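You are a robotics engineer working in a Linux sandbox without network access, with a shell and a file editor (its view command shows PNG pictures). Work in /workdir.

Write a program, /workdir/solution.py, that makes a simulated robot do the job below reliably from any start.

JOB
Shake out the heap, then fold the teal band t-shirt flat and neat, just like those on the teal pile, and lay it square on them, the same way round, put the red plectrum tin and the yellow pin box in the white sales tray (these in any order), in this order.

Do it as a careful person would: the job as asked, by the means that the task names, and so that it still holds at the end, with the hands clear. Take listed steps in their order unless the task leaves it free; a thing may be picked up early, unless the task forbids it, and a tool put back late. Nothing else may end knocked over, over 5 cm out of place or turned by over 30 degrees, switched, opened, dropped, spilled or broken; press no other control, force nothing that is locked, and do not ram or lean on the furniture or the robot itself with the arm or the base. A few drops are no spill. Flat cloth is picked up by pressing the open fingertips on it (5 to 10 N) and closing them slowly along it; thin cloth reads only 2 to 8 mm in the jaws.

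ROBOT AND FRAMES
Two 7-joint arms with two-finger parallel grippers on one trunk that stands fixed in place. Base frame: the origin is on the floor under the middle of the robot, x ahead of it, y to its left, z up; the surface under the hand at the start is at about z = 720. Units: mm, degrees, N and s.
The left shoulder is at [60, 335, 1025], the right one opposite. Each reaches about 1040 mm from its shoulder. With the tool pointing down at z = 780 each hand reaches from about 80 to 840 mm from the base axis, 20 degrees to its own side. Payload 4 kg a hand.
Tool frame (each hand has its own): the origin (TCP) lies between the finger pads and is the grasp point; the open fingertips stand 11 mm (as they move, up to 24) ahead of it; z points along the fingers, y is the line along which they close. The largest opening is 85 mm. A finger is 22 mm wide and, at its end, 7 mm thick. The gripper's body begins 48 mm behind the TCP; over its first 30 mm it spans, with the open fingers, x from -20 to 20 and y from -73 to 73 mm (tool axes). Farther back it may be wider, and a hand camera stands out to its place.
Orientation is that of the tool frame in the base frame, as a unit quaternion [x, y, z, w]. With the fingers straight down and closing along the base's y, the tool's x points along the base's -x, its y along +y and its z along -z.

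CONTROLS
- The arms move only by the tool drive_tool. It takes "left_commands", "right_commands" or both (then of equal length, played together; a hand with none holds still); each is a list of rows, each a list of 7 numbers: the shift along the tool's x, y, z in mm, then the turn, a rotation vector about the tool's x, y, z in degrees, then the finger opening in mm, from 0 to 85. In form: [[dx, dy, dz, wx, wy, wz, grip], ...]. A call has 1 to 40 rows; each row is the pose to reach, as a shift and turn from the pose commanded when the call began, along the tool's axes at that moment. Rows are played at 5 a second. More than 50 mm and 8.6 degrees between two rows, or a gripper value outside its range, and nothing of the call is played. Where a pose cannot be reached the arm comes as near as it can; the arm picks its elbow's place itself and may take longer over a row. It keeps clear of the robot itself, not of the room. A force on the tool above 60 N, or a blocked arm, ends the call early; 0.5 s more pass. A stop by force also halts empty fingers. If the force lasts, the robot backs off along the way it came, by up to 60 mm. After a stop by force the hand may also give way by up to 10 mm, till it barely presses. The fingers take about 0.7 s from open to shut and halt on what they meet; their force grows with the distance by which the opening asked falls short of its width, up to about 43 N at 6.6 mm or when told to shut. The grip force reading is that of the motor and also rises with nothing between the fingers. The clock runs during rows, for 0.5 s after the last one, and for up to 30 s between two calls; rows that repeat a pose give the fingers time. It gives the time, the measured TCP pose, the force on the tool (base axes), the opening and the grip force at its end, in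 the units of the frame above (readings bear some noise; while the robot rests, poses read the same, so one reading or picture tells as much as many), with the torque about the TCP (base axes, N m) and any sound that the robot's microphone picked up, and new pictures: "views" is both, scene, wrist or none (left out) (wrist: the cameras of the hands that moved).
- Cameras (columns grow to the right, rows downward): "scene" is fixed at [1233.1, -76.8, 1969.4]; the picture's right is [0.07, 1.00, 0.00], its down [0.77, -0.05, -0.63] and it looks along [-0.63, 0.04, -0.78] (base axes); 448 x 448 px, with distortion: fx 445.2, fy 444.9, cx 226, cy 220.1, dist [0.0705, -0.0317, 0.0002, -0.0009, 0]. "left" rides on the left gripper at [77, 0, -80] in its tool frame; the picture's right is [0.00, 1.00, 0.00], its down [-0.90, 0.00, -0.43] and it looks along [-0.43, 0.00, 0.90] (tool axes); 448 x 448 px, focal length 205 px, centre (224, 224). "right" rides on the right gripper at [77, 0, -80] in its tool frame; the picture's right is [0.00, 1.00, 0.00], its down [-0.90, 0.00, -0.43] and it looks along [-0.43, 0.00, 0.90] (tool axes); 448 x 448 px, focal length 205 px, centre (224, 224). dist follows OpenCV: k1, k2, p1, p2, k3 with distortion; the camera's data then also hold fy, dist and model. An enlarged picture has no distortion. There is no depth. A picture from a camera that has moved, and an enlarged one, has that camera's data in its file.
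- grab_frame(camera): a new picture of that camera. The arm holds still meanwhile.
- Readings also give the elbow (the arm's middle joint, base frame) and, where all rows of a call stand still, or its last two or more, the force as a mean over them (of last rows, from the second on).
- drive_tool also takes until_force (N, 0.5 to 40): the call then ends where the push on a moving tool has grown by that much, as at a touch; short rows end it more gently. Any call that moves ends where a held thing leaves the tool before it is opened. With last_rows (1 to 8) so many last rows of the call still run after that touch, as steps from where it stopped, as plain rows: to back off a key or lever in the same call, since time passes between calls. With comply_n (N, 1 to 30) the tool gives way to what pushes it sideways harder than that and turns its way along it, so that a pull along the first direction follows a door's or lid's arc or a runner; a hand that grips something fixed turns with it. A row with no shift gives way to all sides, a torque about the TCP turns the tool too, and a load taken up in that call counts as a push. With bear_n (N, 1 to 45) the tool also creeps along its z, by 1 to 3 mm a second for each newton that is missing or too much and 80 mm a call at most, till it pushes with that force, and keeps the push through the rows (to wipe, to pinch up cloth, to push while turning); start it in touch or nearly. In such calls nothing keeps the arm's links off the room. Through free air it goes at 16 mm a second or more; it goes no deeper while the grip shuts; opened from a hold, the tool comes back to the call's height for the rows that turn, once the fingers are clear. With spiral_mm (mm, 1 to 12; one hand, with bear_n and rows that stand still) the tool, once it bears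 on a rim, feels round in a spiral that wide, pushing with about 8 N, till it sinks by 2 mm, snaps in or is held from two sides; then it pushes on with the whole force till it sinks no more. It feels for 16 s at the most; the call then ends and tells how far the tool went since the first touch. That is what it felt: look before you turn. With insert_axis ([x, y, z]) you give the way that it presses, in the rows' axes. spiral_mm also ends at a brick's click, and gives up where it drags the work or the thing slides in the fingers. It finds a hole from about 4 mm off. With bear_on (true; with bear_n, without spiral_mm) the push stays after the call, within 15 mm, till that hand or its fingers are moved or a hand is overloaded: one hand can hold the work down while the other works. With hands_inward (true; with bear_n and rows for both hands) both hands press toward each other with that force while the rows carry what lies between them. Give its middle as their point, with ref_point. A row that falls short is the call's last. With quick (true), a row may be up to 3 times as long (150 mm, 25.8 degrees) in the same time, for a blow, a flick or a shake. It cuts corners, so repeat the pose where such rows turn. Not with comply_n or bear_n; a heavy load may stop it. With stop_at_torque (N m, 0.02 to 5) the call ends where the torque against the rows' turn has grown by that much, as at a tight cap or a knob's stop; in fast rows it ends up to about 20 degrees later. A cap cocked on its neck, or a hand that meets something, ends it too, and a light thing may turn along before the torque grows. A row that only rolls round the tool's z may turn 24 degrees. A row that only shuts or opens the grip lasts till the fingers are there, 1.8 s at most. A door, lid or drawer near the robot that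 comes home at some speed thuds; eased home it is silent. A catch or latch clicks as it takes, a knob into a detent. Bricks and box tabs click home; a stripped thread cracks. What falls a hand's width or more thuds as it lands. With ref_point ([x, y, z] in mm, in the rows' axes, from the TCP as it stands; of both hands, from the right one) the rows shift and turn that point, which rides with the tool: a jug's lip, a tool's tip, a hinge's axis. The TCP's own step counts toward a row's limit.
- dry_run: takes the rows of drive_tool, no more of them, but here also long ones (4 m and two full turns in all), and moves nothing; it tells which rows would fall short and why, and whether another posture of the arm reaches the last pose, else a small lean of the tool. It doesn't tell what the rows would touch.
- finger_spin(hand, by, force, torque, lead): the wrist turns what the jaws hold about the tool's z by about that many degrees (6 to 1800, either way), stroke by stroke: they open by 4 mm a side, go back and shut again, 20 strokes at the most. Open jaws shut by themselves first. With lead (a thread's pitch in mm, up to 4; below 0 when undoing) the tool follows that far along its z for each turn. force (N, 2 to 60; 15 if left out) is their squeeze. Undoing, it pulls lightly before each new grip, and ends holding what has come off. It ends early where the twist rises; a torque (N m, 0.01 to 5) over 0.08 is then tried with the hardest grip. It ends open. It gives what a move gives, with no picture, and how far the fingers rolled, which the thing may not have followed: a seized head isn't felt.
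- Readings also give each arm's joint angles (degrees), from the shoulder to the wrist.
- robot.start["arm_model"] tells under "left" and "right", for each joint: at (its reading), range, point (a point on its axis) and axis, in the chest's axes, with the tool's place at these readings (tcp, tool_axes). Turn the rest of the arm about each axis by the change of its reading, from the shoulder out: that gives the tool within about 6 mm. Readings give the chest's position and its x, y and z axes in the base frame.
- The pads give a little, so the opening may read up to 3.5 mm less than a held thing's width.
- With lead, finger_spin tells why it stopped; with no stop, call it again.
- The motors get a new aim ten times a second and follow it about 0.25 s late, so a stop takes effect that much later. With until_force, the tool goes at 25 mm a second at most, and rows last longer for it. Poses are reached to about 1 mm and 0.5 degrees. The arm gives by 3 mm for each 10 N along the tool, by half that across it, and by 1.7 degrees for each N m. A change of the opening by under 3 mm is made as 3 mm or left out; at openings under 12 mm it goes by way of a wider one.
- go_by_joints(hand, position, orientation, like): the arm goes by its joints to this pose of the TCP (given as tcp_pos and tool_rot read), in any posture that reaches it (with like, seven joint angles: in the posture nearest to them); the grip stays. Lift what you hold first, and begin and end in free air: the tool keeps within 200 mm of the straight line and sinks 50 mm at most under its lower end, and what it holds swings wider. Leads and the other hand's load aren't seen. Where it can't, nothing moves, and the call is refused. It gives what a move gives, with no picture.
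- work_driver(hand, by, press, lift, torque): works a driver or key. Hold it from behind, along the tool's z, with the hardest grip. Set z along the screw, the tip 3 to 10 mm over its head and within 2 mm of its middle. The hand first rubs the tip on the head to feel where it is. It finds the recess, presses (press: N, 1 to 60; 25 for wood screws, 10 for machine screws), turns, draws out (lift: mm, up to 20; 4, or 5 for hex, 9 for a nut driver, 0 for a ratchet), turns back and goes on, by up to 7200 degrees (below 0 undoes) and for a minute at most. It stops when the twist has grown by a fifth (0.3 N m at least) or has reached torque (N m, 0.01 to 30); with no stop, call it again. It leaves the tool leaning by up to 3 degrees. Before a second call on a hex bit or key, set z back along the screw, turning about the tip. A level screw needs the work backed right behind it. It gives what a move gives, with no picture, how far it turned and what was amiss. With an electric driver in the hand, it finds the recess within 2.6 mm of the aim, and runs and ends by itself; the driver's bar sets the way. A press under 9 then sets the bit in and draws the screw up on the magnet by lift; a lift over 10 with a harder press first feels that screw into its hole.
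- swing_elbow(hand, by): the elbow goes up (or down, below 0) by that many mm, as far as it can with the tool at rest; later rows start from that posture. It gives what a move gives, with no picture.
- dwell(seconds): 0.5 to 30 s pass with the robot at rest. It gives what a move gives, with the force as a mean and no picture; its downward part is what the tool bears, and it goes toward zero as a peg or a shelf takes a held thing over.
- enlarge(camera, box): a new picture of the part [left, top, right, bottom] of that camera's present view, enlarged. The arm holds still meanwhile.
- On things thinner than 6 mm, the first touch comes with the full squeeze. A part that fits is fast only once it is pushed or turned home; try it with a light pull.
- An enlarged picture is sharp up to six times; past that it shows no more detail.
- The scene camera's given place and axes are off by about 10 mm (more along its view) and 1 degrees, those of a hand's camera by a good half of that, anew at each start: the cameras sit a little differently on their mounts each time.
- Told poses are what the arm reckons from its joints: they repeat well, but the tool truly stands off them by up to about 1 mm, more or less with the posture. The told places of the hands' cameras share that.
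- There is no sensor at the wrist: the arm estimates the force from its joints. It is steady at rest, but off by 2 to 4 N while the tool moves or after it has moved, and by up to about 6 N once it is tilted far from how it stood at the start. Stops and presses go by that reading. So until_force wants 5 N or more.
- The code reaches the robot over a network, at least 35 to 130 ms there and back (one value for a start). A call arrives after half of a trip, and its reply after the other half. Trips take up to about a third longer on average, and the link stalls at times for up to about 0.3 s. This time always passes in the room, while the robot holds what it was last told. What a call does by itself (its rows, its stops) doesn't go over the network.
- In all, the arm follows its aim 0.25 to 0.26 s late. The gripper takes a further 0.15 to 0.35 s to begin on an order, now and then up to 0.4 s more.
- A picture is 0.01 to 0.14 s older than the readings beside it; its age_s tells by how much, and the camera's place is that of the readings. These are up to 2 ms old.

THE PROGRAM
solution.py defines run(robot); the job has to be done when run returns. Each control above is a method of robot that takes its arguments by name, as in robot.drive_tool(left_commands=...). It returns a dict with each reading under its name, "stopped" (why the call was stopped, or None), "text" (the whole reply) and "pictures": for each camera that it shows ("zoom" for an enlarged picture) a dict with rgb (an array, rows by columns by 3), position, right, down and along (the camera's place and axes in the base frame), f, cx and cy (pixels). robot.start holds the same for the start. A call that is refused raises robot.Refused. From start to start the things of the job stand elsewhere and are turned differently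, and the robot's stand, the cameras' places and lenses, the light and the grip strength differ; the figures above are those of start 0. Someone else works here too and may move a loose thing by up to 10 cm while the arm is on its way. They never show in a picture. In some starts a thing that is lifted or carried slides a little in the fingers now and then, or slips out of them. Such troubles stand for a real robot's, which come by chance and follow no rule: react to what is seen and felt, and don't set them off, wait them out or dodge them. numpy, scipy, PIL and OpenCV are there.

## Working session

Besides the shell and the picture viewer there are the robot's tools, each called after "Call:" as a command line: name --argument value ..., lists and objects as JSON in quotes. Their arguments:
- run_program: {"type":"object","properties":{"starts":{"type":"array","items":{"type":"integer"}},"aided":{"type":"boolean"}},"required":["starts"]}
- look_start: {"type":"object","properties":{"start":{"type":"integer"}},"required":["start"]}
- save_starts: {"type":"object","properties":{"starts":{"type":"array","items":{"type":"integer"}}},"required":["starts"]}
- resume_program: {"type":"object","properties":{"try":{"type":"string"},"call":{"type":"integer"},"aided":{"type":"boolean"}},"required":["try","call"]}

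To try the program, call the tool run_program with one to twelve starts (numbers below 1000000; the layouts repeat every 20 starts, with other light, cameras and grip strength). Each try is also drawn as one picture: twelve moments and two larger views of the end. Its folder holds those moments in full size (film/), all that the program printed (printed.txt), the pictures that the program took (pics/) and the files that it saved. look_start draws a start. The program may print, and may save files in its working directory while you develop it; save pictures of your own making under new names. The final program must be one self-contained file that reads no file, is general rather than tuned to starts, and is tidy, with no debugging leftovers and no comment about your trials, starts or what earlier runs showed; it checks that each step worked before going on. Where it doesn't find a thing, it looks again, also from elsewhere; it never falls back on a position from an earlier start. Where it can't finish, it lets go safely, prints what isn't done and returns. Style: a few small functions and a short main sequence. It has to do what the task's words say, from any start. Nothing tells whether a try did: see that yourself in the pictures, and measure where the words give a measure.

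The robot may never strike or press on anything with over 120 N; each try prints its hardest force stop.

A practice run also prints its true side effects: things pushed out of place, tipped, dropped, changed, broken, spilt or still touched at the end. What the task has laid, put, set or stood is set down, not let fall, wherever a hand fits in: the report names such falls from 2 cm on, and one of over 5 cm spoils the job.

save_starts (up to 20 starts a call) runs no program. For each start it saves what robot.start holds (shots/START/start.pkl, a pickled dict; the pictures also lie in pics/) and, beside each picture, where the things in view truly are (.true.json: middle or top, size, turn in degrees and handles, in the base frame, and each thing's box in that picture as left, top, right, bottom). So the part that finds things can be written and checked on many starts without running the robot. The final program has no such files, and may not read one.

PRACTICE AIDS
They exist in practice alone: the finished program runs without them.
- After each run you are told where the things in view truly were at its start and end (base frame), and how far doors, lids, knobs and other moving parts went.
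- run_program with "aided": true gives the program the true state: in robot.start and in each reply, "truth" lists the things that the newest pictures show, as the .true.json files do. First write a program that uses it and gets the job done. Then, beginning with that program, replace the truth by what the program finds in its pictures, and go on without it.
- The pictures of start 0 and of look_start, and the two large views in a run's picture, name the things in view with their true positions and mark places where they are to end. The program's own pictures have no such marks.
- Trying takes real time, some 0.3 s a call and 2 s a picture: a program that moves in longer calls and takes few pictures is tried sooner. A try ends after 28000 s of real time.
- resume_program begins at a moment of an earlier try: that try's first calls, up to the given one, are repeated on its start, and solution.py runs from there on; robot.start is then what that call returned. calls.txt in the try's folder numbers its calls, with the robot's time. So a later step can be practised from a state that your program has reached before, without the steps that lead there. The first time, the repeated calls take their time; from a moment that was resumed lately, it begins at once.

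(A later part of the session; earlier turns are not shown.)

View /workdir/v/b.png

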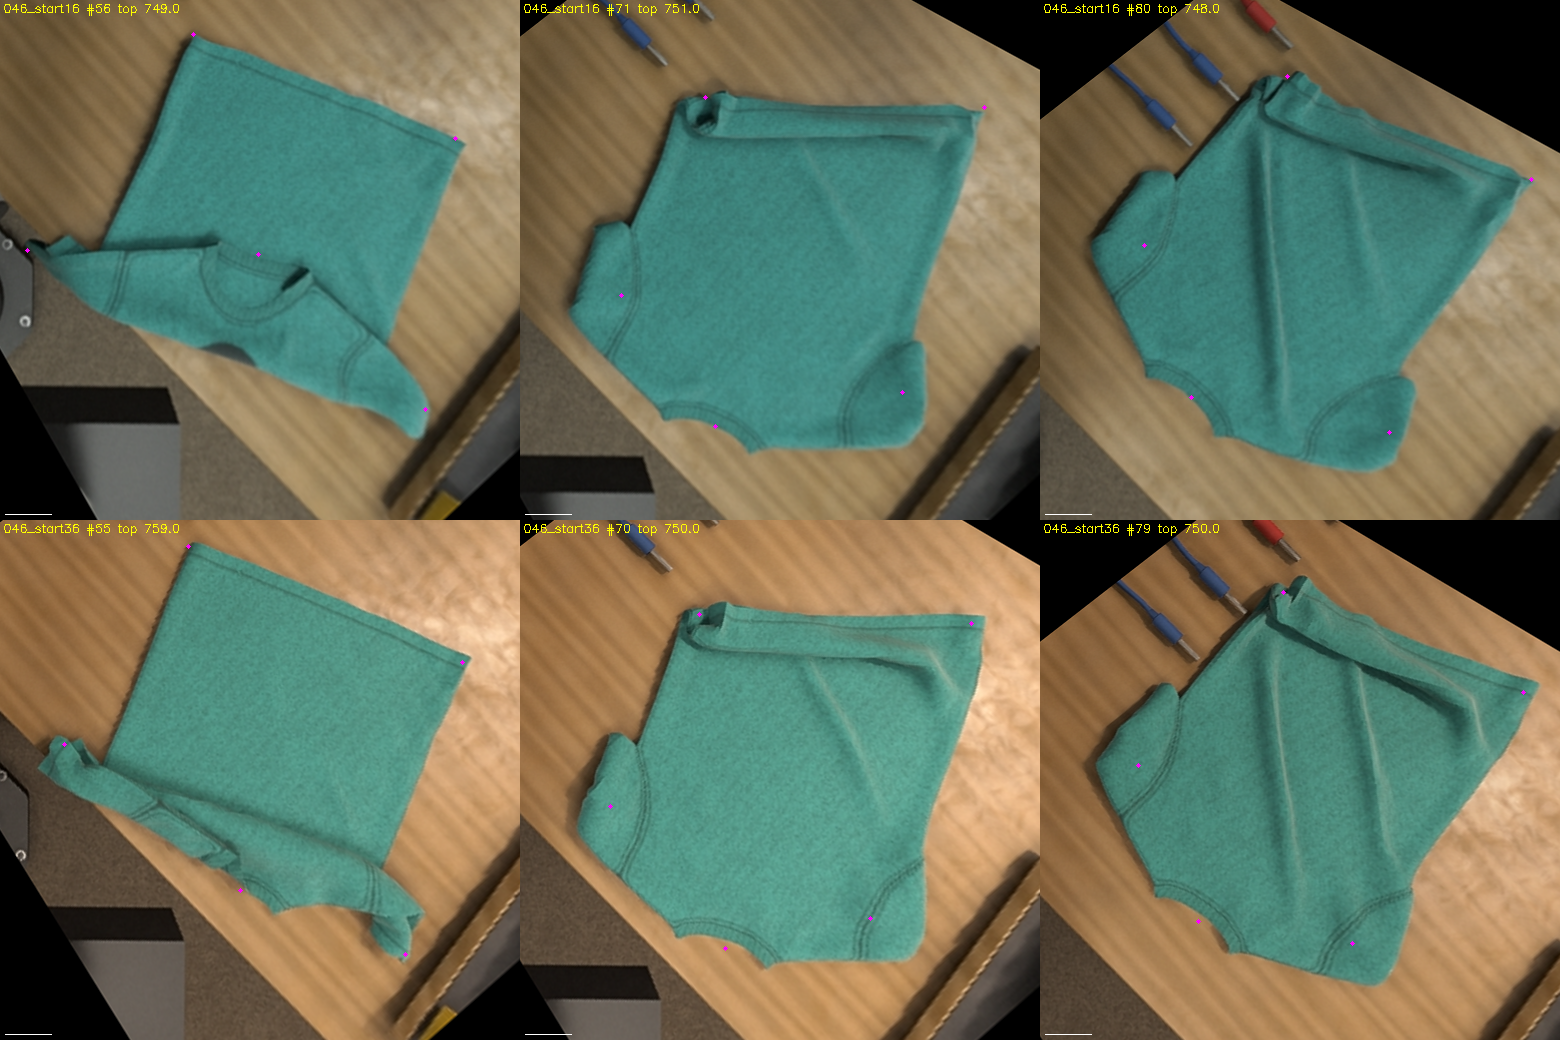

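```bash
cd /workdir && ls dev dev/v045 && wc -l dev/old/solution_045.py && diff <(cat dev/v045/cloth.py) dev/cloth.py | head -300
```

```text
dev:
_p.py
_state.py
build.sh
calib.py
cloth.py
dbg.py
dry.py
dry2.py
e1.py
e2.py
e3.py
e4.py
e5.py
e6.py
e7.py
e8.py
e9.py
ed.py
ends.py
fake.py
film.py
force.py
lefts.sh
lg.py
lib0.py
looks.py
maps.py
meas.py
mont.py
motion.py
off.py
old
ortho.py
pm.py
pp.py
shape.py
show.py
state.py
steps.py
survey1.py
survey2.py
survey3.py
t1.py
t10.py
t11.py
t12.py
t13.py
t14.py
t15.py
t2.py
t3.py
t4.py
t5.py
t6.py
t7.py
t8.py
t9.py
things.py
tw.py
v045
vis.py
vision.py

dev/v045:
calib.py
cloth.py
motion.py
shape.py
steps.py
survey1.py
survey2.py
survey3.py
things.py
vision.py
1369 dev/old/solution_045.py
5c5
< PINCH_WIDTH = 36.0
---
> PINCH_WIDTH, FULL_REACH = 36.0, 978.0
10c10,12
<     """What the steps share: arms, cameras, the table, the places to work on it and the latest sight of the shirt."""
---
>     """What the steps share: arms, cameras, table, work place and the latest sight of the shirt.
> 
>     Where only one hand reaches the far end of the work place, that is the far hand."""
17c19,22
<         self.work = work_place(arms, self.bench)
---
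>         self.work = work_place(arms, self.bench, 0)
>         self.far_hand = next((OTHER[h] for h in HANDS if farthest(self, self.work, h, 140, HEM) < HEM - 100), None)
>         if self.far_hand:
>             self.work = work_place(arms, self.bench, -20 * SIDE[self.far_hand])
56,57c61,62
< def work_place(arms, bench):
<     """The frame that leaves the flat shirt the most room and has its ends within easy reach."""
---
> def work_place(arms, bench, turn):
>     """The frame, turned so from the table's, that leaves the flat shirt the most room and has its ends within easy reach."""
59a65
>     body = np.array(list(product(range(200, 420, 10), range(-140, 141, 20))))
65,66c71,76
<         return (np.sqrt(np.mean(crowding ** 2)) + 0.15 * max(0, spans.max() - 720) + 0.5 * max(0, 320 - spans.min())
<                 + 0.02 * bench.depth(frame.origin))
---
>         return (np.sqrt(np.mean(crowding ** 2)) + 0.15 * max(0, spans.max() - 720) + 0.5 * max(0, 320 - abs(turn) - spans.min())
>                 + 0.02 * bench.depth(frame.origin) + 4 * bench.lookup(bench.things, frame.spot(*body.T)).sum())
> 
>     axis = heading(bearing(bench.ahead) + turn)
>     return min((Frame(bench.spot(depth, side), axis) for depth in range(30, 200, 15) for side in range(-150, 151, 10)), key=cost)
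> 
68c78,88
<     return min((Frame(bench.spot(depth, side), bench.ahead) for depth in range(30, 200, 15) for side in range(-150, 151, 10)), key=cost)
---
> def farthest(job, frame, hand, side, along):
>     """That distance along the frame, or less if the hand would not reach so far."""
>     shoulder = frame.local(job.arms.shoulder[hand])
>     reach = shoulder[0] + np.sqrt(max(0, FULL_REACH ** 2 - (SIDE[hand] * side - shoulder[1]) ** 2))
>     return min(along, reach - 1.5)
> 
> 
> def nearest(job, frame, side, along):
>     """That distance along the frame, or more if a hand, that far to either side, would come too near a shoulder."""
>     shoulders = frame.local([job.arms.shoulder[h] for h in HANDS])
>     return max(along, *(a + np.sqrt(max(0, 215 ** 2 - (abs(b) - side) ** 2)) for a, b in shoulders))
230a251,252
>     while np.linalg.norm(middle.spot(0, -SIDE[hand] * (length / 2 - 20)) - arms.shoulder[hand][:2]) > 910:
>         middle.origin = middle.spot(0, 10 * SIDE[hand])
244,250d265
< def farthest(job, frame, hand, side, along):
<     """That distance along the frame, or less if the hand would not reach so far."""
<     while np.linalg.norm(frame.spot(along, SIDE[hand] * side) - job.arms.shoulder[hand][:2]) > 978:
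<         along -= 3
<     return along
< 
< 
259c274
<         return {h: Pose(p, arms.easy_yaw(h, p, bench.left), -15 * SIDE[h] * bench.left, step=60) for h, p in places.items()}
---
>         return {h: Pose(p, arms.easy_yaw(h, p, work.left), -15 * SIDE[h] * work.left, step=60) for h, p in places.items()}
262c277
<     shake(job, HANDS, at(45 * bench.ahead, 0))
---
>     shake(job, HANDS, at(45 * work.axis, 0))
268,270c283,285
< def lay_from_hem(job, hem):
<     """Lifts the shirt by the corners of its hem, shakes it and draws it onto the table again, over the near edge."""
<     arms, bench, work, poses = job.arms, job.bench, job.work, {}
---
> def lift_by_hem(job, hem, crosswise=1):
>     """Pinches the hem's corners and lifts them. Gives a function for the hands' poses with the hem across any frame."""
>     arms, poses = job.arms, {}
272,273c287,289
<         corner, _ = job.outline.tip(lambda points: hem.local(points) @ [-1, -SIDE[hand]] - 1000 * (hem.local(points)[:, 0] > 120))
<         poses[hand] = pinch_pose(job, hand, corner + 15 * hem.axis + 16 * SIDE[hand] * hem.left, hem.left)
---
>         side = crosswise * SIDE[hand]
>         corner, _ = job.outline.tip(lambda points: hem.local(points) @ [-1, -side] - 1000 * (hem.local(points)[:, 0] > 120))
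>         poses[hand] = pinch_pose(job, hand, corner + 15 * hem.axis + 16 * side * hem.left, hem.left)
276,279d291
<     half, turn = np.linalg.norm(line) / 2 + 3, wrap(bearing(work.left) - bearing(line))
<     edge = -bench.depth(work.origin)
<     near, far = max(edge - 60, 265 - work.origin @ work.axis), min(farthest(job, work, h, half, HEM - 12) for h in HANDS)
<     low = 240 if near < edge - 20 else 400
281,282c293,296
<     def both(along, height, step=60):
<         return {h: Pose(bench.above(work.spot(along, SIDE[h] * half), height), poses[h].yaw + turn, step=step) for h in HANDS}
---
>     def both(frame, along, height, step=60):
>         places = {h: frame.spot(along, SIDE[h] * (np.linalg.norm(line) / 2 + 3)) for h in HANDS}
>         turn = wrap(bearing(frame.left) - bearing(line))
>         return {h: Pose(job.bench.above(place, height), poses[h].yaw + turn, step=step) for h, place in places.items()}
284c298,309
<     move_both(arms, {h: Pose(arms.place(h) + at(60 * hem.axis, 120), step=50) for h in HANDS}, both(120, 480))
---
>     move_both(arms, {h: Pose(arms.place(h) + at(60 * hem.axis, 120), step=50) for h in HANDS})
>     return both
> 
> 
> def lay_from_hem(job, hem, crosswise=1):
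>     """Lifts the shirt by the corners of its hem, shakes it and draws it onto the table again, over the near edge."""
>     arms, work, both = job.arms, job.work, partial(lift_by_hem(job, hem, crosswise), job.work)
>     half, edge = np.linalg.norm(arms.place("left") - arms.place("right")) / 2 + 3, -job.bench.depth(work.origin)
>     near = nearest(job, work, half, max(edge - 60, 265 - work.origin @ work.axis))
>     far = min(farthest(job, work, h, half, HEM - 12) for h in HANDS)
>     low = 240 if near < edge - 20 else 400
>     move_both(arms, both(120, 480))
286,287c311,328
<     move_both(arms, both(near, 480, 40), *[both(near, 480)] * 2, both(near, low, 50), both(near + 180, 0.55 * low, 40),
<               both(far - 60, 50, 40), both(far, 18, 25))
---
>     move_both(arms, both(near, 480, 40), *[both(near, 480)] * 2, both(near, low, 50), both(near + 180, 0.55 * low, 40))
>     if job.far_hand:
>         lay_by_far_hand(job, half, far)
>     else:
>         move_both(arms, both(far - 60, 50, 40), both(far, 18, 25))
>         check_hold(arms, HANDS)
>         let_go(job, {h: NOWHERE for h in HANDS})
> 
> 
> def lay_by_far_hand(job, half, far):
>     """Ends the laying: the far hand takes its corner all the way, then fetches the one that the other has to leave at far."""
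>     arms, hand, work = job.arms, job.far_hand, job.work
> 
>     def to(along, side, height):
>         return Pose(job.bench.above(work.spot(along, SIDE[hand] * side), height), step=30)
> 
>     gap = np.sqrt(4 * half ** 2 - (HEM - far) ** 2)
>     arms.move({hand: [to(far, half, 130), to(HEM, half, 18)], OTHER[hand]: [to(far, -half, 130), to(far, half - gap, 18)]})
289a331,345
>     corner, _ = job.look().tip(lambda points: work.local(points) @ [1, -SIDE[hand]])
>     pinch(job, {hand: pinch_pose(job, hand, corner - 15 * work.axis + 16 * SIDE[hand] * work.left, work.left)})
>     arms.move({hand: [Pose(arms.place(hand) + [0, 0, 35], step=30), to(HEM, -half, 35), to(HEM, -half, 18)]})
>     check_hold(arms, [hand])
>     let_go(job, {hand: NOWHERE})
> 
> 
> def turn_round(job, hem):
>     """Lays the shirt on its other face: a quarter turn by the hem, a change of hands, and another quarter turn."""
>     across = Frame(job.work.spot(165, 0), -SIDE[job.heap_hand] * job.work.left)
>     both = partial(lift_by_hem(job, hem), across)
>     move_both(job.arms, both(-100, 480), *[both(-100, 480)] * 2, both(-100, 290, 40), both(80, 50, 40), both(140, 18, 25))
>     check_hold(job.arms, HANDS)
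>     let_go(job, {h: NOWHERE for h in HANDS})
>     lay_from_hem(job, job.look().hem(-across.axis)[1], -1)
310c366
<         likeness, hem = outline.hem(-job.bench.ahead)
---
>         likeness, hem = outline.hem(-job.work.axis)
320,322c376,377
<             take_side(job, 1)
<             shake_out(job, 540)
<             laid = spreads = 0
---
>             turn_round(job, hem)
>             laid = 1
346,347c401,402
< def pinch_sides(job, frame, places):
<     """Pinches the shirt's side edges at these places, or further in where things lie close. Gives where, in the frame."""
---
> def pinch_sides(job, frame, places, sides):
>     """Pinches the shirt's edges at these places on these sides, or further in where things lie close. Gives where, in the frame."""
350c405
<         outward = SIDE[hand] * frame.left
---
>         outward = sides[hand] * frame.left
354,355c409,410
<     pinch(job, poses, 6, inward={h: -SIDE[h] * frame.left for h in places})
<     return {h: frame.local(job.arms.place(h)) * [1, SIDE[h]] for h in places}
---
>     pinch(job, poses, 6, inward={h: -side * frame.left for h, side in sides.items()})
>     return {h: frame.local(job.arms.place(h)) * [1, side] for h, side in sides.items()}
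358,362c413,417
< def fold_corners(job, frame, half, hands):
<     """Folds the sides in at the hem."""
<     places = {h: job.outline.edge(frame.spot(farthest(job, frame, h, 30, 390), 0), SIDE[h] * frame.left) for h in hands}
<     for hand, (along, side) in pinch_sides(job, frame, places).items():
<         turn_over(job, {hand: frame.spot(along - 5, SIDE[hand] * (2 * half - max(side, 126) + 6))}, 22, 30)
---
> def fold_corners(job, frame, half, sides):
>     """Folds the sides in at the hem; sides tells which one each hand takes."""
>     places = {h: job.outline.edge(frame.spot(farthest(job, frame, h, 30, 390), 0), side * frame.left) for h, side in sides.items()}
>     for hand, (along, out) in pinch_sides(job, frame, places, sides).items():
>         turn_over(job, {hand: frame.spot(along - 5, sides[hand] * (2 * half - max(out, 126) + 6))}, 22, 30)
366c421
< def fold_sleeves(job, frame, half, hands):
---
> def fold_sleeves(job, frame, half, sides):
368,374c423,429
<     tips = {h: job.outline.tip(lambda points: frame.local(points) @ [0, SIDE[h]])[0] for h in hands}
<     held = {h: (along, max(side, 160)) for h, (along, side) in pinch_sides(job, frame, tips).items()}
<     job.arms.move({h: [Pose(job.arms.place(h) + [0, 0, 15]), Pose(job.bench.above(frame.spot(along, SIDE[h] * (side + 8)), 20), step=15)]
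<                    for h, (along, side) in held.items()})
<     check_hold(job.arms, hands)
<     for hand, (along, side) in held.items():
<         turn_over(job, {hand: frame.spot(along - 20, SIDE[hand] * (2 * half - side + 13))}, 27, 0.8 * (side - half) - 23)
---
>     tips = {h: job.outline.tip(lambda points: frame.local(points) @ [0, side])[0] for h, side in sides.items()}
>     held = {h: (along, max(out, 160)) for h, (along, out) in pinch_sides(job, frame, tips, sides).items()}
>     job.arms.move({h: [Pose(job.arms.place(h) + [0, 0, 15]), Pose(job.bench.above(frame.spot(along, sides[h] * (out + 8)), 20), step=15)]
>                    for h, (along, out) in held.items()})
>     check_hold(job.arms, sides)
>     for hand, (along, out) in held.items():
>         turn_over(job, {hand: frame.spot(along - 20, sides[hand] * (2 * half - out + 13))}, 27, 0.8 * (out - half) - 23)
380,381c435,436
<     for _ in range(7):
<         corners, sleeves = ([h for h in HANDS if job.outline.reach(frame, SIDE[h], *part) > half + play]
---
>     for _ in range(9 if job.far_hand else 7):
>         corners, sleeves = ({job.far_hand or h: SIDE[h] for h in HANDS if job.outline.reach(frame, SIDE[h], *part) > half + play}
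393a449,463
> def draw_nearer(job, strip, poses, end):
>     """Draws the pinched strip toward the robot if the fold's end is far off; where there is no room for that, by lifting it.
> 
>     Gives how far the hem has come."""
>     arms = job.arms
>     span = max(np.linalg.norm(strip.spot(HEM - 60, SIDE[h] * 150) - arms.shoulder[h][:2]) for h in HANDS)
>     room = min(strip.origin @ strip.axis - 330, strip.local(arms.place("left"))[0] - nearest(job, strip, 79, -HEM))
>     pull = max(0, min(span - 630, 170, room))
>     lack = max(0, end - pull - min(farthest(job, strip, h, 85, 2 * HEM) - 35 for h in HANDS))
>     heights = [20 * np.sqrt(lack), min(20 * np.sqrt(lack), 150)] if lack else [6]
>     arms.move({h: [Pose(arms.place(h) - at(pull * strip.axis, -height), p.yaw, p.lean, step=25) for height in heights]
>                for h, p in poses.items()})
>     return pull + lack
> 
> 
395c465
<     """Folds the collar over onto the hem, after drawing the strip nearer if that is far off."""
---
>     """Folds the collar over onto the hem."""
404,406d473
<     span = max(np.linalg.norm(strip.spot(HEM - 60, SIDE[h] * 150) - arms.shoulder[h][:2]) for h in HANDS)
<     pull = max(0, min(span - 630, 170, strip.origin @ strip.axis - 330))
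<     arms.move({h: [Pose(arms.place(h) - at(pull * strip.axis, -6), p.yaw, p.lean, step=25)] for h, p in poses.items()})
408a476
>     end -= draw_nearer(job, strip, poses, end)
```

```bash
cd /workdir && cat dev/old/solution_045.py | sed -n 1,520p
```

```text
from contextlib import suppress
from itertools import combinations, product

import cv2
import numpy as np
from scipy import ndimage, optimize
from scipy.spatial.transform import Rotation

HANDS = ("left", "right")
SIDE = {"left": 1, "right": -1}
OTHER = {"left": "right", "right": "left"}
UPPER_ARM, FOREARM, HAND_LENGTH = 421.0, 314.0, 334.0
TIPS = np.array([0.0, 0.0, 24.0])
LONGEST_REACH = 712.0
TABLE_GUESS = 720.0
EASY_POSTURE = [0, 20, 0, 80, 0, 80, 0]


class Trouble(Exception):
    """A step did not work."""


def unit(v):
    v = np.asarray(v, float)
    return v / max(np.linalg.norm(v), 1e-9)


def heading(degrees):
    return np.array([np.cos(np.radians(degrees)), np.sin(np.radians(degrees))])


def bearing(v):
    return float(np.degrees(np.arctan2(v[1], v[0])))


def wrap(degrees):
    return (degrees + 180.0) % 360.0 - 180.0


def leftward(v):
    return np.array([-v[1], v[0]])


def at(xy, z):
    return np.array([xy[0], xy[1], z], float)


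def tool_rotation(yaw, lean):
    """Fingers down, turned by yaw, then leaning so that they point toward lean (degrees, as a level vector)."""
    return (Rotation.from_rotvec([lean[1], -lean[0], 0], degrees=True)
            * Rotation.from_euler("yz", [180, yaw], degrees=True))


def finger_axis(leans):
    angles = np.linalg.norm(leans, axis=-1, keepdims=True)
    return np.concatenate([np.radians(leans) * np.sinc(angles / 180), -np.cos(np.radians(angles))], axis=-1)


class Pose:
    """The place of the shut fingertips, yaw, lean and opening. What is None is kept; the lean is then chosen by reach."""

    def __init__(self, place=None, yaw=None, lean=None, grip=None, step=110.0):
        self.place, self.yaw, self.lean, self.grip, self.step = place, yaw, lean, grip, step


class Arms:
    """Moves both hands through poses given in the base frame."""

    def __init__(self, robot):
        self.robot, self.reading = robot, dict(robot.start)
        model, pictures = robot.start["arm_model"], robot.start["pictures"]
        self.lens = {h: dict(focal=pictures[h]["f"], middle=np.array([pictures[h]["cx"], pictures[h]["cy"]]),
                             size=len(pictures[h]["rgb"])) for h in HANDS}
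        chest, axes = np.array(self.reading["chest position"]), np.array(self.reading["chest axes"])
        self.shoulder = {h: chest + np.array(model[h]["point"][1]) @ axes for h in HANDS}
        self.grip = {h: 85.0 if self.opening(h) > 15 else 0.0 for h in HANDS}

    def opening(self, hand):
        return self.reading[hand + "_opening"]

    def rotation(self, hand):
        return Rotation.from_quat(self.reading[hand + "_tool_rot"])

    def place(self, hand):
        return self.reading[hand + "_tcp_pos"] + self.rotation(hand).apply(TIPS)

    def outward(self, hand, place):
        return unit(np.asarray(place)[:2] - self.shoulder[hand][:2])

    def pose(self, hand):
        rotation = self.rotation(hand)
        z = rotation.apply([0, 0, 1])
        lean = unit(z[:2]) * np.degrees(np.arccos(np.clip(-z[2], -1, 1)))
        yaw = bearing((rotation.inv() * tool_rotation(0, lean)).apply([1, 0, 0]))
        middle = bearing(self.outward(hand, self.place(hand))) + SIDE[hand] * (180 - self.reading[hand + "_joint angles"][6])
        return Pose(self.place(hand), middle + wrap(yaw - middle), lean, self.grip[hand])

    def easy_yaw(self, hand, place, closing=None):
        """The yaw that has the camera on the far side and, if given, the fingers closing along that level line."""
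        middle = bearing(self.outward(hand, place)) + SIDE[hand] * 180
        return middle if closing is None else middle + (bearing(closing) - 90 - middle + 90) % 180 - 90

    def strain(self, hand, place, leans):
        """How near the arm comes to being folded up or upright, where it winds itself up; not a number if out of reach."""
        axes = finger_axis(leans)
        arm = place - HAND_LENGTH * axes - self.shoulder[hand]
        span = np.linalg.norm(arm, axis=-1)
        at_wrist, at_shoulder = (np.arccos(np.clip((span ** 2 + a ** 2 - b ** 2) / (2 * span * a), -1, 1))
                                 for a, b in ((FOREARM, UPPER_ARM), (UPPER_ARM, FOREARM)))
        bend = np.degrees(np.arccos(np.clip((arm * axes).sum(axis=-1) / span, -1, 1)) - 0.5 * at_wrist)
        rise = np.degrees(np.arcsin(arm[..., 2] / span) + at_shoulder)
        return np.where((280 < span) & (span < LONGEST_REACH) & (bend < 106), np.maximum(0, np.maximum(rise - 75, (340 - span) / 4)), np.nan)

    def least_lean(self, hand, place, way=None, lean=(0, 0), most=100, care=0.0):
        """The lean, with as little added along way as brings place into reach and, with care, eases the arm; else None."""
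        extras = np.arange(-min(most, 30), most + 1)
        leans = lean + np.outer(extras, self.outward(hand, place) if way is None else way)
        costs = np.abs(extras) + care * self.strain(hand, place, leans)
        return None if np.isnan(costs).all() else leans[np.nanargmin(costs)]

    def complete(self, hand, goal, before):
        place = before.place if goal.place is None else np.asarray(goal.place, float)
        lean = before.lean if goal.lean is None and goal.place is None else goal.lean
        wishes = [] if lean is None else [dict(lean=share * np.asarray(lean), most=45) for share in (1, 0.5)]
        leans = (self.least_lean(hand, place, **wish) for wish in [*wishes, dict(care=3)])
        lean = next((found for found in leans if found is not None), None)
        if lean is None:
            raise Trouble(f"the {hand} hand does not reach {place.round()}")
        return Pose(place, before.yaw if goal.yaw is None else goal.yaw, lean,
                    before.grip if goal.grip is None else goal.grip, goal.step)

    def between(self, hand, a, b, share):
        place, lean = a.place + share * (b.place - a.place), a.lean + share * (b.lean - a.lean)
        eased = self.least_lean(hand, place, lean=lean)
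        return Pose(place, a.yaw + share * (b.yaw - a.yaw), lean if eased is None else eased, b.grip)

    def paths(self, goals, turn=20.0):
        """Each hand's way through its list of poses, row by row, both in step."""
        now = {h: self.pose(h) for h in goals}
        paths = {h: [] for h in goals}
        for k in range(max(map(len, goals.values()))):
            aim = {h: self.complete(h, g[k] if k < len(g) else Pose(), now[h]) for h, g in goals.items()}
            count = int(np.ceil(max(max(np.linalg.norm(aim[h].place - now[h].place) / aim[h].step, 1,
                                        np.hypot(aim[h].yaw - now[h].yaw, np.linalg.norm(aim[h].lean - now[h].lean)) / turn)
                                    for h in goals)))
            for h in goals:
                paths[h] += [self.between(h, now[h], aim[h], (i + 1) / count) for i in range(count)]
            now = aim
        return paths

    def rows(self, hand, path):
        back, origin = self.rotation(hand).inv(), self.reading[hand + "_tcp_pos"]
        return [[*back.apply(p.place - TIPS[2] * finger_axis(p.lean) - origin).tolist(),
                 *(back * tool_rotation(p.yaw, p.lean)).as_rotvec(degrees=True).tolist(), float(p.grip)] for p in path]

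    def move(self, goals):
        paths = self.paths(goals)
        self.play(paths, quick=True)
        self.arrive({h: path[-1] for h, path in paths.items()})

    def arrive(self, ends):
        """Where hands are off their end poses, lets them come to rest and then makes up for the remainder."""
        def gap():
            return max(np.linalg.norm(self.place(h) - end.place) for h, end in ends.items())

        if gap() > 8:
            self.play({h: [self.pose(h)] for h in ends}, quick=True)
        if 8 < gap() < 60:
            self.play({h: [end] for h, end in ends.items()}, quick=True)
        if gap() > 15:
            raise Trouble(f"a hand stopped {gap():.0f} mm short")

    def play(self, paths, **options):
        for first in range(0, max(map(len, paths.values())), 40):
            parts = {h: path[first:first + 40] for h, path in paths.items()}
            self.grip.update({h: part[-1].grip for h, part in parts.items()})
            reply = self.call("drive_tool", views="none", **{h + "_commands": self.rows(h, part) for h, part in parts.items()}, **options)
            if reply["stopped"] and "until_force" not in options:
                raise Trouble(reply["stopped"])
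        return reply

    def call(self, control, **arguments):
        try:
            reply = getattr(self.robot, control)(**arguments)
        except self.robot.Refused as refusal:
            raise Trouble(f"the robot refused: {refusal}") from refusal
        self.reading.update(reply)
        return reply

    def twisted(self, hand):
        joints = self.reading[hand + "_joint angles"]
        return max(abs(joints[k]) for k in (0, 2, 4)) > 105 or min(joints[1], joints[5]) < -25

    def untwist(self, hand, pose):
        """Goes to the pose by the joints, into an easy posture."""
        rotation = tool_rotation(pose.yaw, self.least_lean(hand, pose.place))
        self.call("go_by_joints", hand=hand, position=(pose.place - rotation.apply(TIPS)).tolist(),
                  orientation=rotation.as_quat().tolist(), like=EASY_POSTURE)


# ---------------------------------------------------------------- pictures

CAMERA_IN_TOOL = np.array([77.0, 0.0, -80.0]) - TIPS
CAMERA_AXES_IN_TOOL = np.array([[0, 1, 0], [-0.9026, 0, -0.4305], [-0.4305, 0, 0.9026]])
CELL = 2.0


class View:
    """A picture with its camera. The mount's error (shift in mm, turn in degrees, tool axes) is taken out."""

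    def __init__(self, picture, hand=None, tool=None, mount=np.zeros(6)):
        self.picture, self.rgb, self.hand, self.tool = picture, picture["rgb"], hand, tool
        self.focal, self.middle = picture["f"], np.array([picture["cx"], picture["cy"]]) - 0.5
        self.correct(mount)

    def correct(self, mount):
        self.origin = np.array(self.picture["position"], float)
        self.axes = np.array([self.picture[k] for k in ("right", "down", "along")], float)
        if self.tool is not None:
            self.origin = self.origin + self.tool.apply(mount[:3])
            self.axes = Rotation.from_rotvec(self.tool.apply(mount[3:]), degrees=True).apply(self.axes)

    def pixels(self, points):
        seen = (points - self.origin) @ self.axes.T
        return self.middle + self.focal * seen[..., :2] / np.maximum(seen[..., 2:], 1e-3)

    def rays(self, pixels):
        flat = (np.asarray(pixels, float) - self.middle) / self.focal
        return np.concatenate([flat, np.ones_like(flat[..., :1])], axis=-1) @ self.axes

    def on_level(self, pixels, z):
        rays = self.rays(pixels)
        return self.origin[:2] + rays[..., :2] * (z - self.origin[2]) / rays[..., 2:]

    def from_above(self, grid, z):
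        """The picture laid on the grid at height z, and where it is neither cut off nor hidden by the fingers."""
        points = np.dstack([grid.points, np.full(grid.points.shape[:2], z)]).astype(np.float32)
        pixels = self.pixels(points).astype(np.float32)
        shown = ((pixels > 0) & (pixels < np.array(self.rgb.shape[1::-1]) - 1)).all(axis=-1)
        if self.tool is not None:
            right, down, along = np.moveaxis((points - self.origin) @ self.tool.apply(CAMERA_AXES_IN_TOOL).T, -1, 0)
            shown &= (down < 0.1 * along) | ((np.abs(right) < 0.25 * along) & (down < 0.6 * along))
        return cv2.remap(self.rgb, pixels, None, cv2.INTER_LINEAR), shown


class Grid:
    """A square of level cells; rows run along ahead, columns to its left."""

    def __init__(self, middle, half, ahead=(1.0, 0.0), cell=CELL):
        self.cell, self.axes = cell, np.array([ahead, leftward(ahead)], float)
        self.corner = np.asarray(middle, float)[:2] - half * self.axes.sum(axis=0)
        self.points = self.place(np.moveaxis(np.indices((int(2 * half / cell),) * 2), 0, -1))

    def place(self, cells):
        return self.corner + np.asarray(cells) * self.cell @ self.axes

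    def cells(self, places):
        return (np.asarray(places) - self.corner) @ self.axes.T / self.cell


def channels(rgb):
    return np.moveaxis(cv2.GaussianBlur(rgb, (3, 3), 0.7).astype(np.float32), -1, 0)


def is_teal(rgb):
    r, g, b = channels(rgb)
    return (g - r > 0.1 * (g + r) + 3) & (b < 1.3 * g) & (b > 0.6 * g)


def is_wood(rgb):
    r, g, b = channels(rgb)
    return (r - b > 0.12 * (r + b)) & (r > 0.95 * g) & (g > 0.52 * r) & (b > 0.22 * r) & (r > 45)


def disc(radius):
    return cv2.getStructuringElement(cv2.MORPH_ELLIPSE, (2 * int(radius) + 1,) * 2)


def morph(mask, how, radius):
    return cv2.morphologyEx(mask.astype(np.uint8), how, disc(radius)) > 0


def blobs(mask, least):
    """The connected parts with at least so many cells, holes filled, the largest first."""
    count, labels, stats, _ = cv2.connectedComponentsWithStats(mask.astype(np.uint8))
    order = [i for i in np.argsort(-stats[:, cv2.CC_STAT_AREA]) if i and stats[i, cv2.CC_STAT_AREA] >= least]
    return [ndimage.binary_fill_holes(labels == i) for i in order]


class Eyes:
    """Aims the hand cameras and takes their pictures."""

    def __init__(self, arms):
        self.arms, self.mount = arms, {h: np.zeros(6) for h in HANDS}

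    def view(self, hand, picture):
        return View(picture, hand, self.arms.rotation(hand), self.mount[hand])

    def whole(self, hand):
        return self.view(hand, self.arms.call("grab_frame", camera=hand)["pictures"][hand])

    def close_up(self, hand, target, radius):
        tool = self.arms.rotation(hand)
        rim = np.array([target + at(radius * heading(a), 0) for a in range(0, 360, 30)])
        seen = tool.inv().apply(rim - self.arms.place(hand)) - CAMERA_IN_TOOL
        seen = seen @ CAMERA_AXES_IN_TOOL.T
        lens = self.arms.lens[hand]
        pixels = lens["middle"] + lens["focal"] * seen[:, :2] / np.maximum(seen[:, 2:], 1)
        side = int(np.clip(np.ptp(pixels, axis=0).max(), lens["size"] / 6, lens["size"]))
        corner = np.clip((pixels.min(axis=0) + pixels.max(axis=0) - side) / 2, 0, lens["size"] - side).astype(int)
        reply = self.arms.call("enlarge", camera=hand, box=[*corner.tolist(), *(corner + side).tolist()])
        return self.view(hand, reply["pictures"]["zoom"])

    def aim(self, hand, target, offset, yaw):
        """The pose with the camera at target + offset, or as near as the arm gets, looking at target."""
        camera = target + np.asarray(offset, float)
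        inward, best, least = -at(self.arms.outward(hand, camera), 0), None, np.inf
        for back, up in sorted(product(range(-160, 500, 20), range(-100, 201, 20)), key=lambda s: np.hypot(*s)):
            if np.hypot(back, up) > least:
                break
            spot = camera + back * inward + [0, 0, up]
            sight = unit(target - spot)
            lean = unit(sight[:2]) * np.degrees(np.arccos(-sight[2])) - 7 * heading(yaw)
            place = spot - tool_rotation(yaw, lean).apply(CAMERA_IN_TOOL)
            if (cost := np.hypot(back, up) + 6 * self.arms.strain(hand, place, lean)) < least:
                best, least = Pose(place, yaw, lean, 85), cost
        if best is None:
            raise Trouble(f"the {hand} camera cannot be aimed at {target.round()}")
        return best


def shared_marks(first, second, grid, z):
    """Pixels of the same marks in two views, and for those on bare wood the direction across its grain (else zero)."""
    maps, usable, wood = [], True, True
    for view in (first, second):
        rgb, shown = view.from_above(grid, z)
        tone = np.log(channels(rgb).sum(axis=0) + 20)
        maps.append(np.clip(128 + 500 * (tone - cv2.GaussianBlur(tone, (0, 0), 8)), 0, 255).astype(np.uint8))
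        usable, wood = usable & morph(shown, cv2.MORPH_ERODE, 10), wood & morph(is_wood(rgb), cv2.MORPH_ERODE, 10)
    marks = cv2.goodFeaturesToTrack(maps[0], 300, 0.001, 12, mask=usable.astype(np.uint8), blockSize=9)
    if marks is None:
        return np.zeros((3, 0, 2))
    there, found, _ = cv2.calcOpticalFlowPyrLK(*maps, marks, None, winSize=(21, 21))
    back = cv2.calcOpticalFlowPyrLK(*maps[::-1], there, None, winSize=(21, 21))[0]
    marks, there, back = (cells[:, 0, ::-1] for cells in (marks, there, back))
    index = tuple(marks.astype(int).T)
    across = wood[index][:, None] * cv2.cornerEigenValsAndVecs(maps[0], 21, 5)[index][:, [3, 2]]
    good = (found[:, 0] > 0) & (np.linalg.norm(back - marks, axis=1) < 0.3)
    good &= np.abs(((there - marks) * across).sum(axis=1)) * grid.cell < 26
    places = [np.insert(grid.place(cells[good]), 2, z, axis=1) for cells in (marks, there)]
    return first.pixels(places[0]), second.pixels(places[1]), across[good] @ grid.axes


def mount_errors(pairs, table):
    """The errors of both camera mounts that make the rays to shared marks meet, those on wood at the table."""
    def misfit(errors, slack):
        mounts, gaps = dict(zip(HANDS, errors.reshape(2, 6))), [errors / likely]
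        for first, second, here, there, across in pairs:
            for view in (first, second):
                view.correct(mounts[view.hand])
            apart = ((first.on_level(here, table) - second.on_level(there, table)) * across).sum(axis=1)
            normal = np.cross(first.rays(here), second.rays(there))
            skew = normal @ (second.origin - first.origin) / np.linalg.norm(normal, axis=1)
            gaps.append(np.arctan(np.where(across.any(axis=1), apart, skew) / slack))
        return np.concatenate(gaps)

    errors, likely = np.zeros(12), np.tile([5, 5, 5, 0.5, 0.5, 0.5], 2)
    for slack in (10, 4, 2):
        errors = optimize.least_squares(misfit, errors, args=(slack,), max_nfev=12).x
    return dict(zip(HANDS, errors.reshape(2, 6)))


def teal_things(views, table):
    """Rough places of the heap (teal with bare table round it) and the pile (teal with a board round it)."""
    grid, found = Grid((300, 0), 1200, cell=6), []
    for view in views:
        rgb, shown = view.from_above(grid, table + 55)
        wood = is_wood(rgb)
        for blob in blobs(morph(is_teal(rgb) & shown, cv2.MORPH_CLOSE, 1), 9000 / 36):
            ring = morph(blob, cv2.MORPH_DILATE, 6) & ~morph(blob, cv2.MORPH_DILATE, 1) & shown
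            around = morph(blob, cv2.MORPH_DILATE, 25) & ~blob & shown
            if wood[around].mean() > 0.3:
                found.append((wood[ring].mean(), grid.points[blob].mean(axis=0)))
    bare, heap = max(found, key=lambda f: f[0], default=(0, None))
    piles = [place for share, place in found if share < 0.6 and np.linalg.norm(place - heap) > 300]
    return (heap, np.median(piles, axis=0)) if bare > 0.6 and piles else None


def near_edge(views, heap, pile, table):
    """The direction into the table and the point of its near edge before the gap between heap and pile."""
    middle = (heap + pile) / 2
    grid = Grid(middle, 360, leftward(unit(pile - heap)) * np.sign(leftward(pile - heap) @ middle), 3)
    step, count = 0, 0
    for view in views:
        rgb, shown = view.from_above(grid, table)
        r, g, b = np.log(channels(rgb) + 6)
        shown = morph(shown & ~is_teal(rgb), cv2.MORPH_ERODE, 3)
        step, count = step + shown * np.clip(np.gradient(2 * r - b, axis=0), -0.1, 0.1), count + shown
    offsets, lines = grid.points - middle, []
    for turn in np.arange(-25, 25, 0.5):
        ahead = heading(bearing(grid.axes[0]) + turn)
        gap = np.abs(offsets @ leftward(ahead)) < 250
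        rows = np.clip(offsets[gap] @ ahead / -3, 0, 120).astype(int)
        rise = np.bincount(rows, step[gap], 121) / (np.bincount(rows, count[gap], 121) + 60)
        lines += [(rise[row], -3 * (row + 0.5), ahead) for row in range(1, 120)]
    strongest = max(line[0] for line in lines)
    first = max(depth for rise, depth, _ in lines if rise > 0.6 * strongest)
    _, depth, ahead = max((line for line in lines if line[1] > first - 20), key=lambda line: line[0])
    return ahead, middle + depth * ahead


def things_on_table(views, grid, table, bare):
    """The cells that more of the views than not show in another colour than the bare place has."""
    votes = 0
    for view in views:
        rgb, shown = view.from_above(grid, table)
        r, g, b = np.log(channels(rgb) + 4)
        sample = shown & (np.linalg.norm(grid.points - bare, axis=-1) < 120)
        if sample.any():
            warm, green = r - b, g - 0.62 * r - 0.38 * b
            glare = (g > np.median(g[sample]) + 0.1) & (warm > 0.05)
            odd = (warm < 0.5 * np.median(warm[sample])) & ~glare | (np.abs(green - np.median(green[sample])) > 0.13)
            votes = votes + shown * np.where(odd, 1.01, -1)
    return votes > 0


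class Bench:
    """The table top. Places on it are told by their depth from the near edge and their distance left of the origin."""

    def __init__(self, z, ahead, origin, views):
        self.z, self.ahead, self.left, self.origin = z, ahead, leftward(ahead), origin
        self.grid = Grid(origin + 400 * ahead, 700, ahead, 4)
        self.things = things_on_table(views, self.grid, z, origin + 150 * ahead) & (self.depth(self.grid.points) > 20)
        self.things = morph(self.things, cv2.MORPH_OPEN, 1)
        self.board = self.things

    def sort_things(self, heap, pile):
        """Forgets the heap and notes which of the other things is the board."""
        count, labels = cv2.connectedComponents(self.things.astype(np.uint8))
        near = [np.isin(labels, labels[self.things & (np.linalg.norm(self.grid.points - p, axis=-1) < 60)]) for p in (heap, pile)]
        self.things, self.board = self.things & ~near[0], ndimage.binary_fill_holes(near[1])
        taken = morph(self.things, cv2.MORPH_CLOSE, 10) | self.board
        self.gaps = (ndimage.distance_transform_edt(~taken) - ndimage.distance_transform_edt(taken)) * self.grid.cell

    def lookup(self, layer, places):
        return ndimage.map_coordinates(layer.astype(float), np.moveaxis(self.grid.cells(places), -1, 0), order=1, mode="nearest")

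    def clearance(self, places):
        return self.lookup(self.gaps, np.reshape(places, (-1, 2))).min()

    def depth(self, places):
        return (np.asarray(places)[..., :2] - self.origin) @ self.ahead

    def spot(self, depth, side):
        return self.origin + depth * self.ahead + side * self.left

    def above(self, place, height):
        return at(place, self.z + height)


def feel_top(arms, hand, place, guess):
    """The height of the top at that place, by a light touch."""
    arms.move({hand: [Pose(at(place, guess + 100), grip=0), Pose(at(place, guess + 30))], OTHER[hand]: [rest_pose(arms, OTHER[hand], at(place, guess))]})
    start = arms.pose(hand)
    path = [Pose(start.place - [0, 0, 5 * k], start.yaw, start.lean, 0) for k in range(1, 17)]
    if not arms.play({hand: path}, until_force=7)["stopped"]:
        raise Trouble("no top was felt")
    return arms.place(hand)[2] - tip_drop(start.lean)


def tip_drop(lean):
    """How far the edge of a leaning fingertip is below its middle."""
    return 11 * np.sin(np.radians(np.hypot(*lean)))


def rest_pose(arms, hand, busy):
    """High up on the hand's own side, well away from a place on the table where the other hand works."""
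    side = SIDE[hand] * max(SIDE[hand] * arms.shoulder[hand][1] + 120, SIDE[hand] * busy[1] + 500)
    place = np.array([arms.shoulder[hand][0] + 450, side, busy[2] + 380])
    return Pose(place, arms.easy_yaw(hand, place), None, 85)


def look_down(eyes, target, left, radius, hands=HANDS):
    """Close-ups of target by the hands, from either side above it."""
    arms = eyes.arms
    offset = {h: at(SIDE[h] * 170 * left * (len(hands) - 1), 200 + 0.9 * radius) for h in hands}
    arms.move({h: [Pose(at(arms.place(h), max(arms.place(h)[2], target[2] + 110))),
                   eyes.aim(h, target, offset[h], arms.easy_yaw(h, target + offset[h], left))] for h in hands})
    return [eyes.close_up(h, target, radius) for h in hands]


def search(eyes, pictures):
    """Rough places of heap and pile, from the first pictures or else from looks over the table, part by part."""
    views = [eyes.view(h, pictures[h]) for h in HANDS] + [View(pictures["scene"])]
    for way in (0, -30, 30, -60, 60):
        if found := teal_things(views, TABLE_GUESS):
            return found
        with suppress(Trouble):
            look_down(eyes, at(650 * heading(way), TABLE_GUESS), heading(way + 90), 400)
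            views += [eyes.whole(h) for h in HANDS]
    raise Trouble("the heap and the pile were not found")


def survey(arms, eyes, pictures):
    """Finds heap and pile, takes the cameras' errors out and maps the table between the two."""
    heap, pile = search(eyes, pictures)
    middle, left = (heap + pile) / 2, unit(heap - pile) * np.sign(leftward(pile) @ heap)
    ahead = -leftward(left)
    targets = dict(zip(HANDS, sorted((heap, pile), key=lambda p: -p @ left)))
    near = {h: [] for h in HANDS}
    for turn, depth, inward in ((-90, -100, 0), (90, 50, 0), (0, 0, 110)):
        arms.move({h: [eyes.aim(h, at(p, TABLE_GUESS), at(depth * ahead - SIDE[h] * inward * left, 440),
                                arms.easy_yaw(h, p) + SIDE[h] * turn)] for h, p in targets.items()})
        for h, p in targets.items():
            near[h].append(eyes.close_up(h, at(p, TABLE_GUESS + 30), 240))
    wide = look_down(eyes, at(middle + 40 * ahead, TABLE_GUESS), left, 360) + [eyes.whole(h) for h in HANDS]
    hand = min(HANDS, key=lambda h: abs(np.linalg.norm(middle - arms.shoulder[h][:2]) - 500))
    table = feel_top(arms, hand, middle, TABLE_GUESS)
    pairs = [(a, b, targets[h]) for h in HANDS for a, b in combinations(near[h], 2)] + [(*wide[:2], middle)]
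    eyes.mount = mount_errors([(a, b, *shared_marks(a, b, Grid(p, 350), table)) for a, b, p in pairs], table)
```

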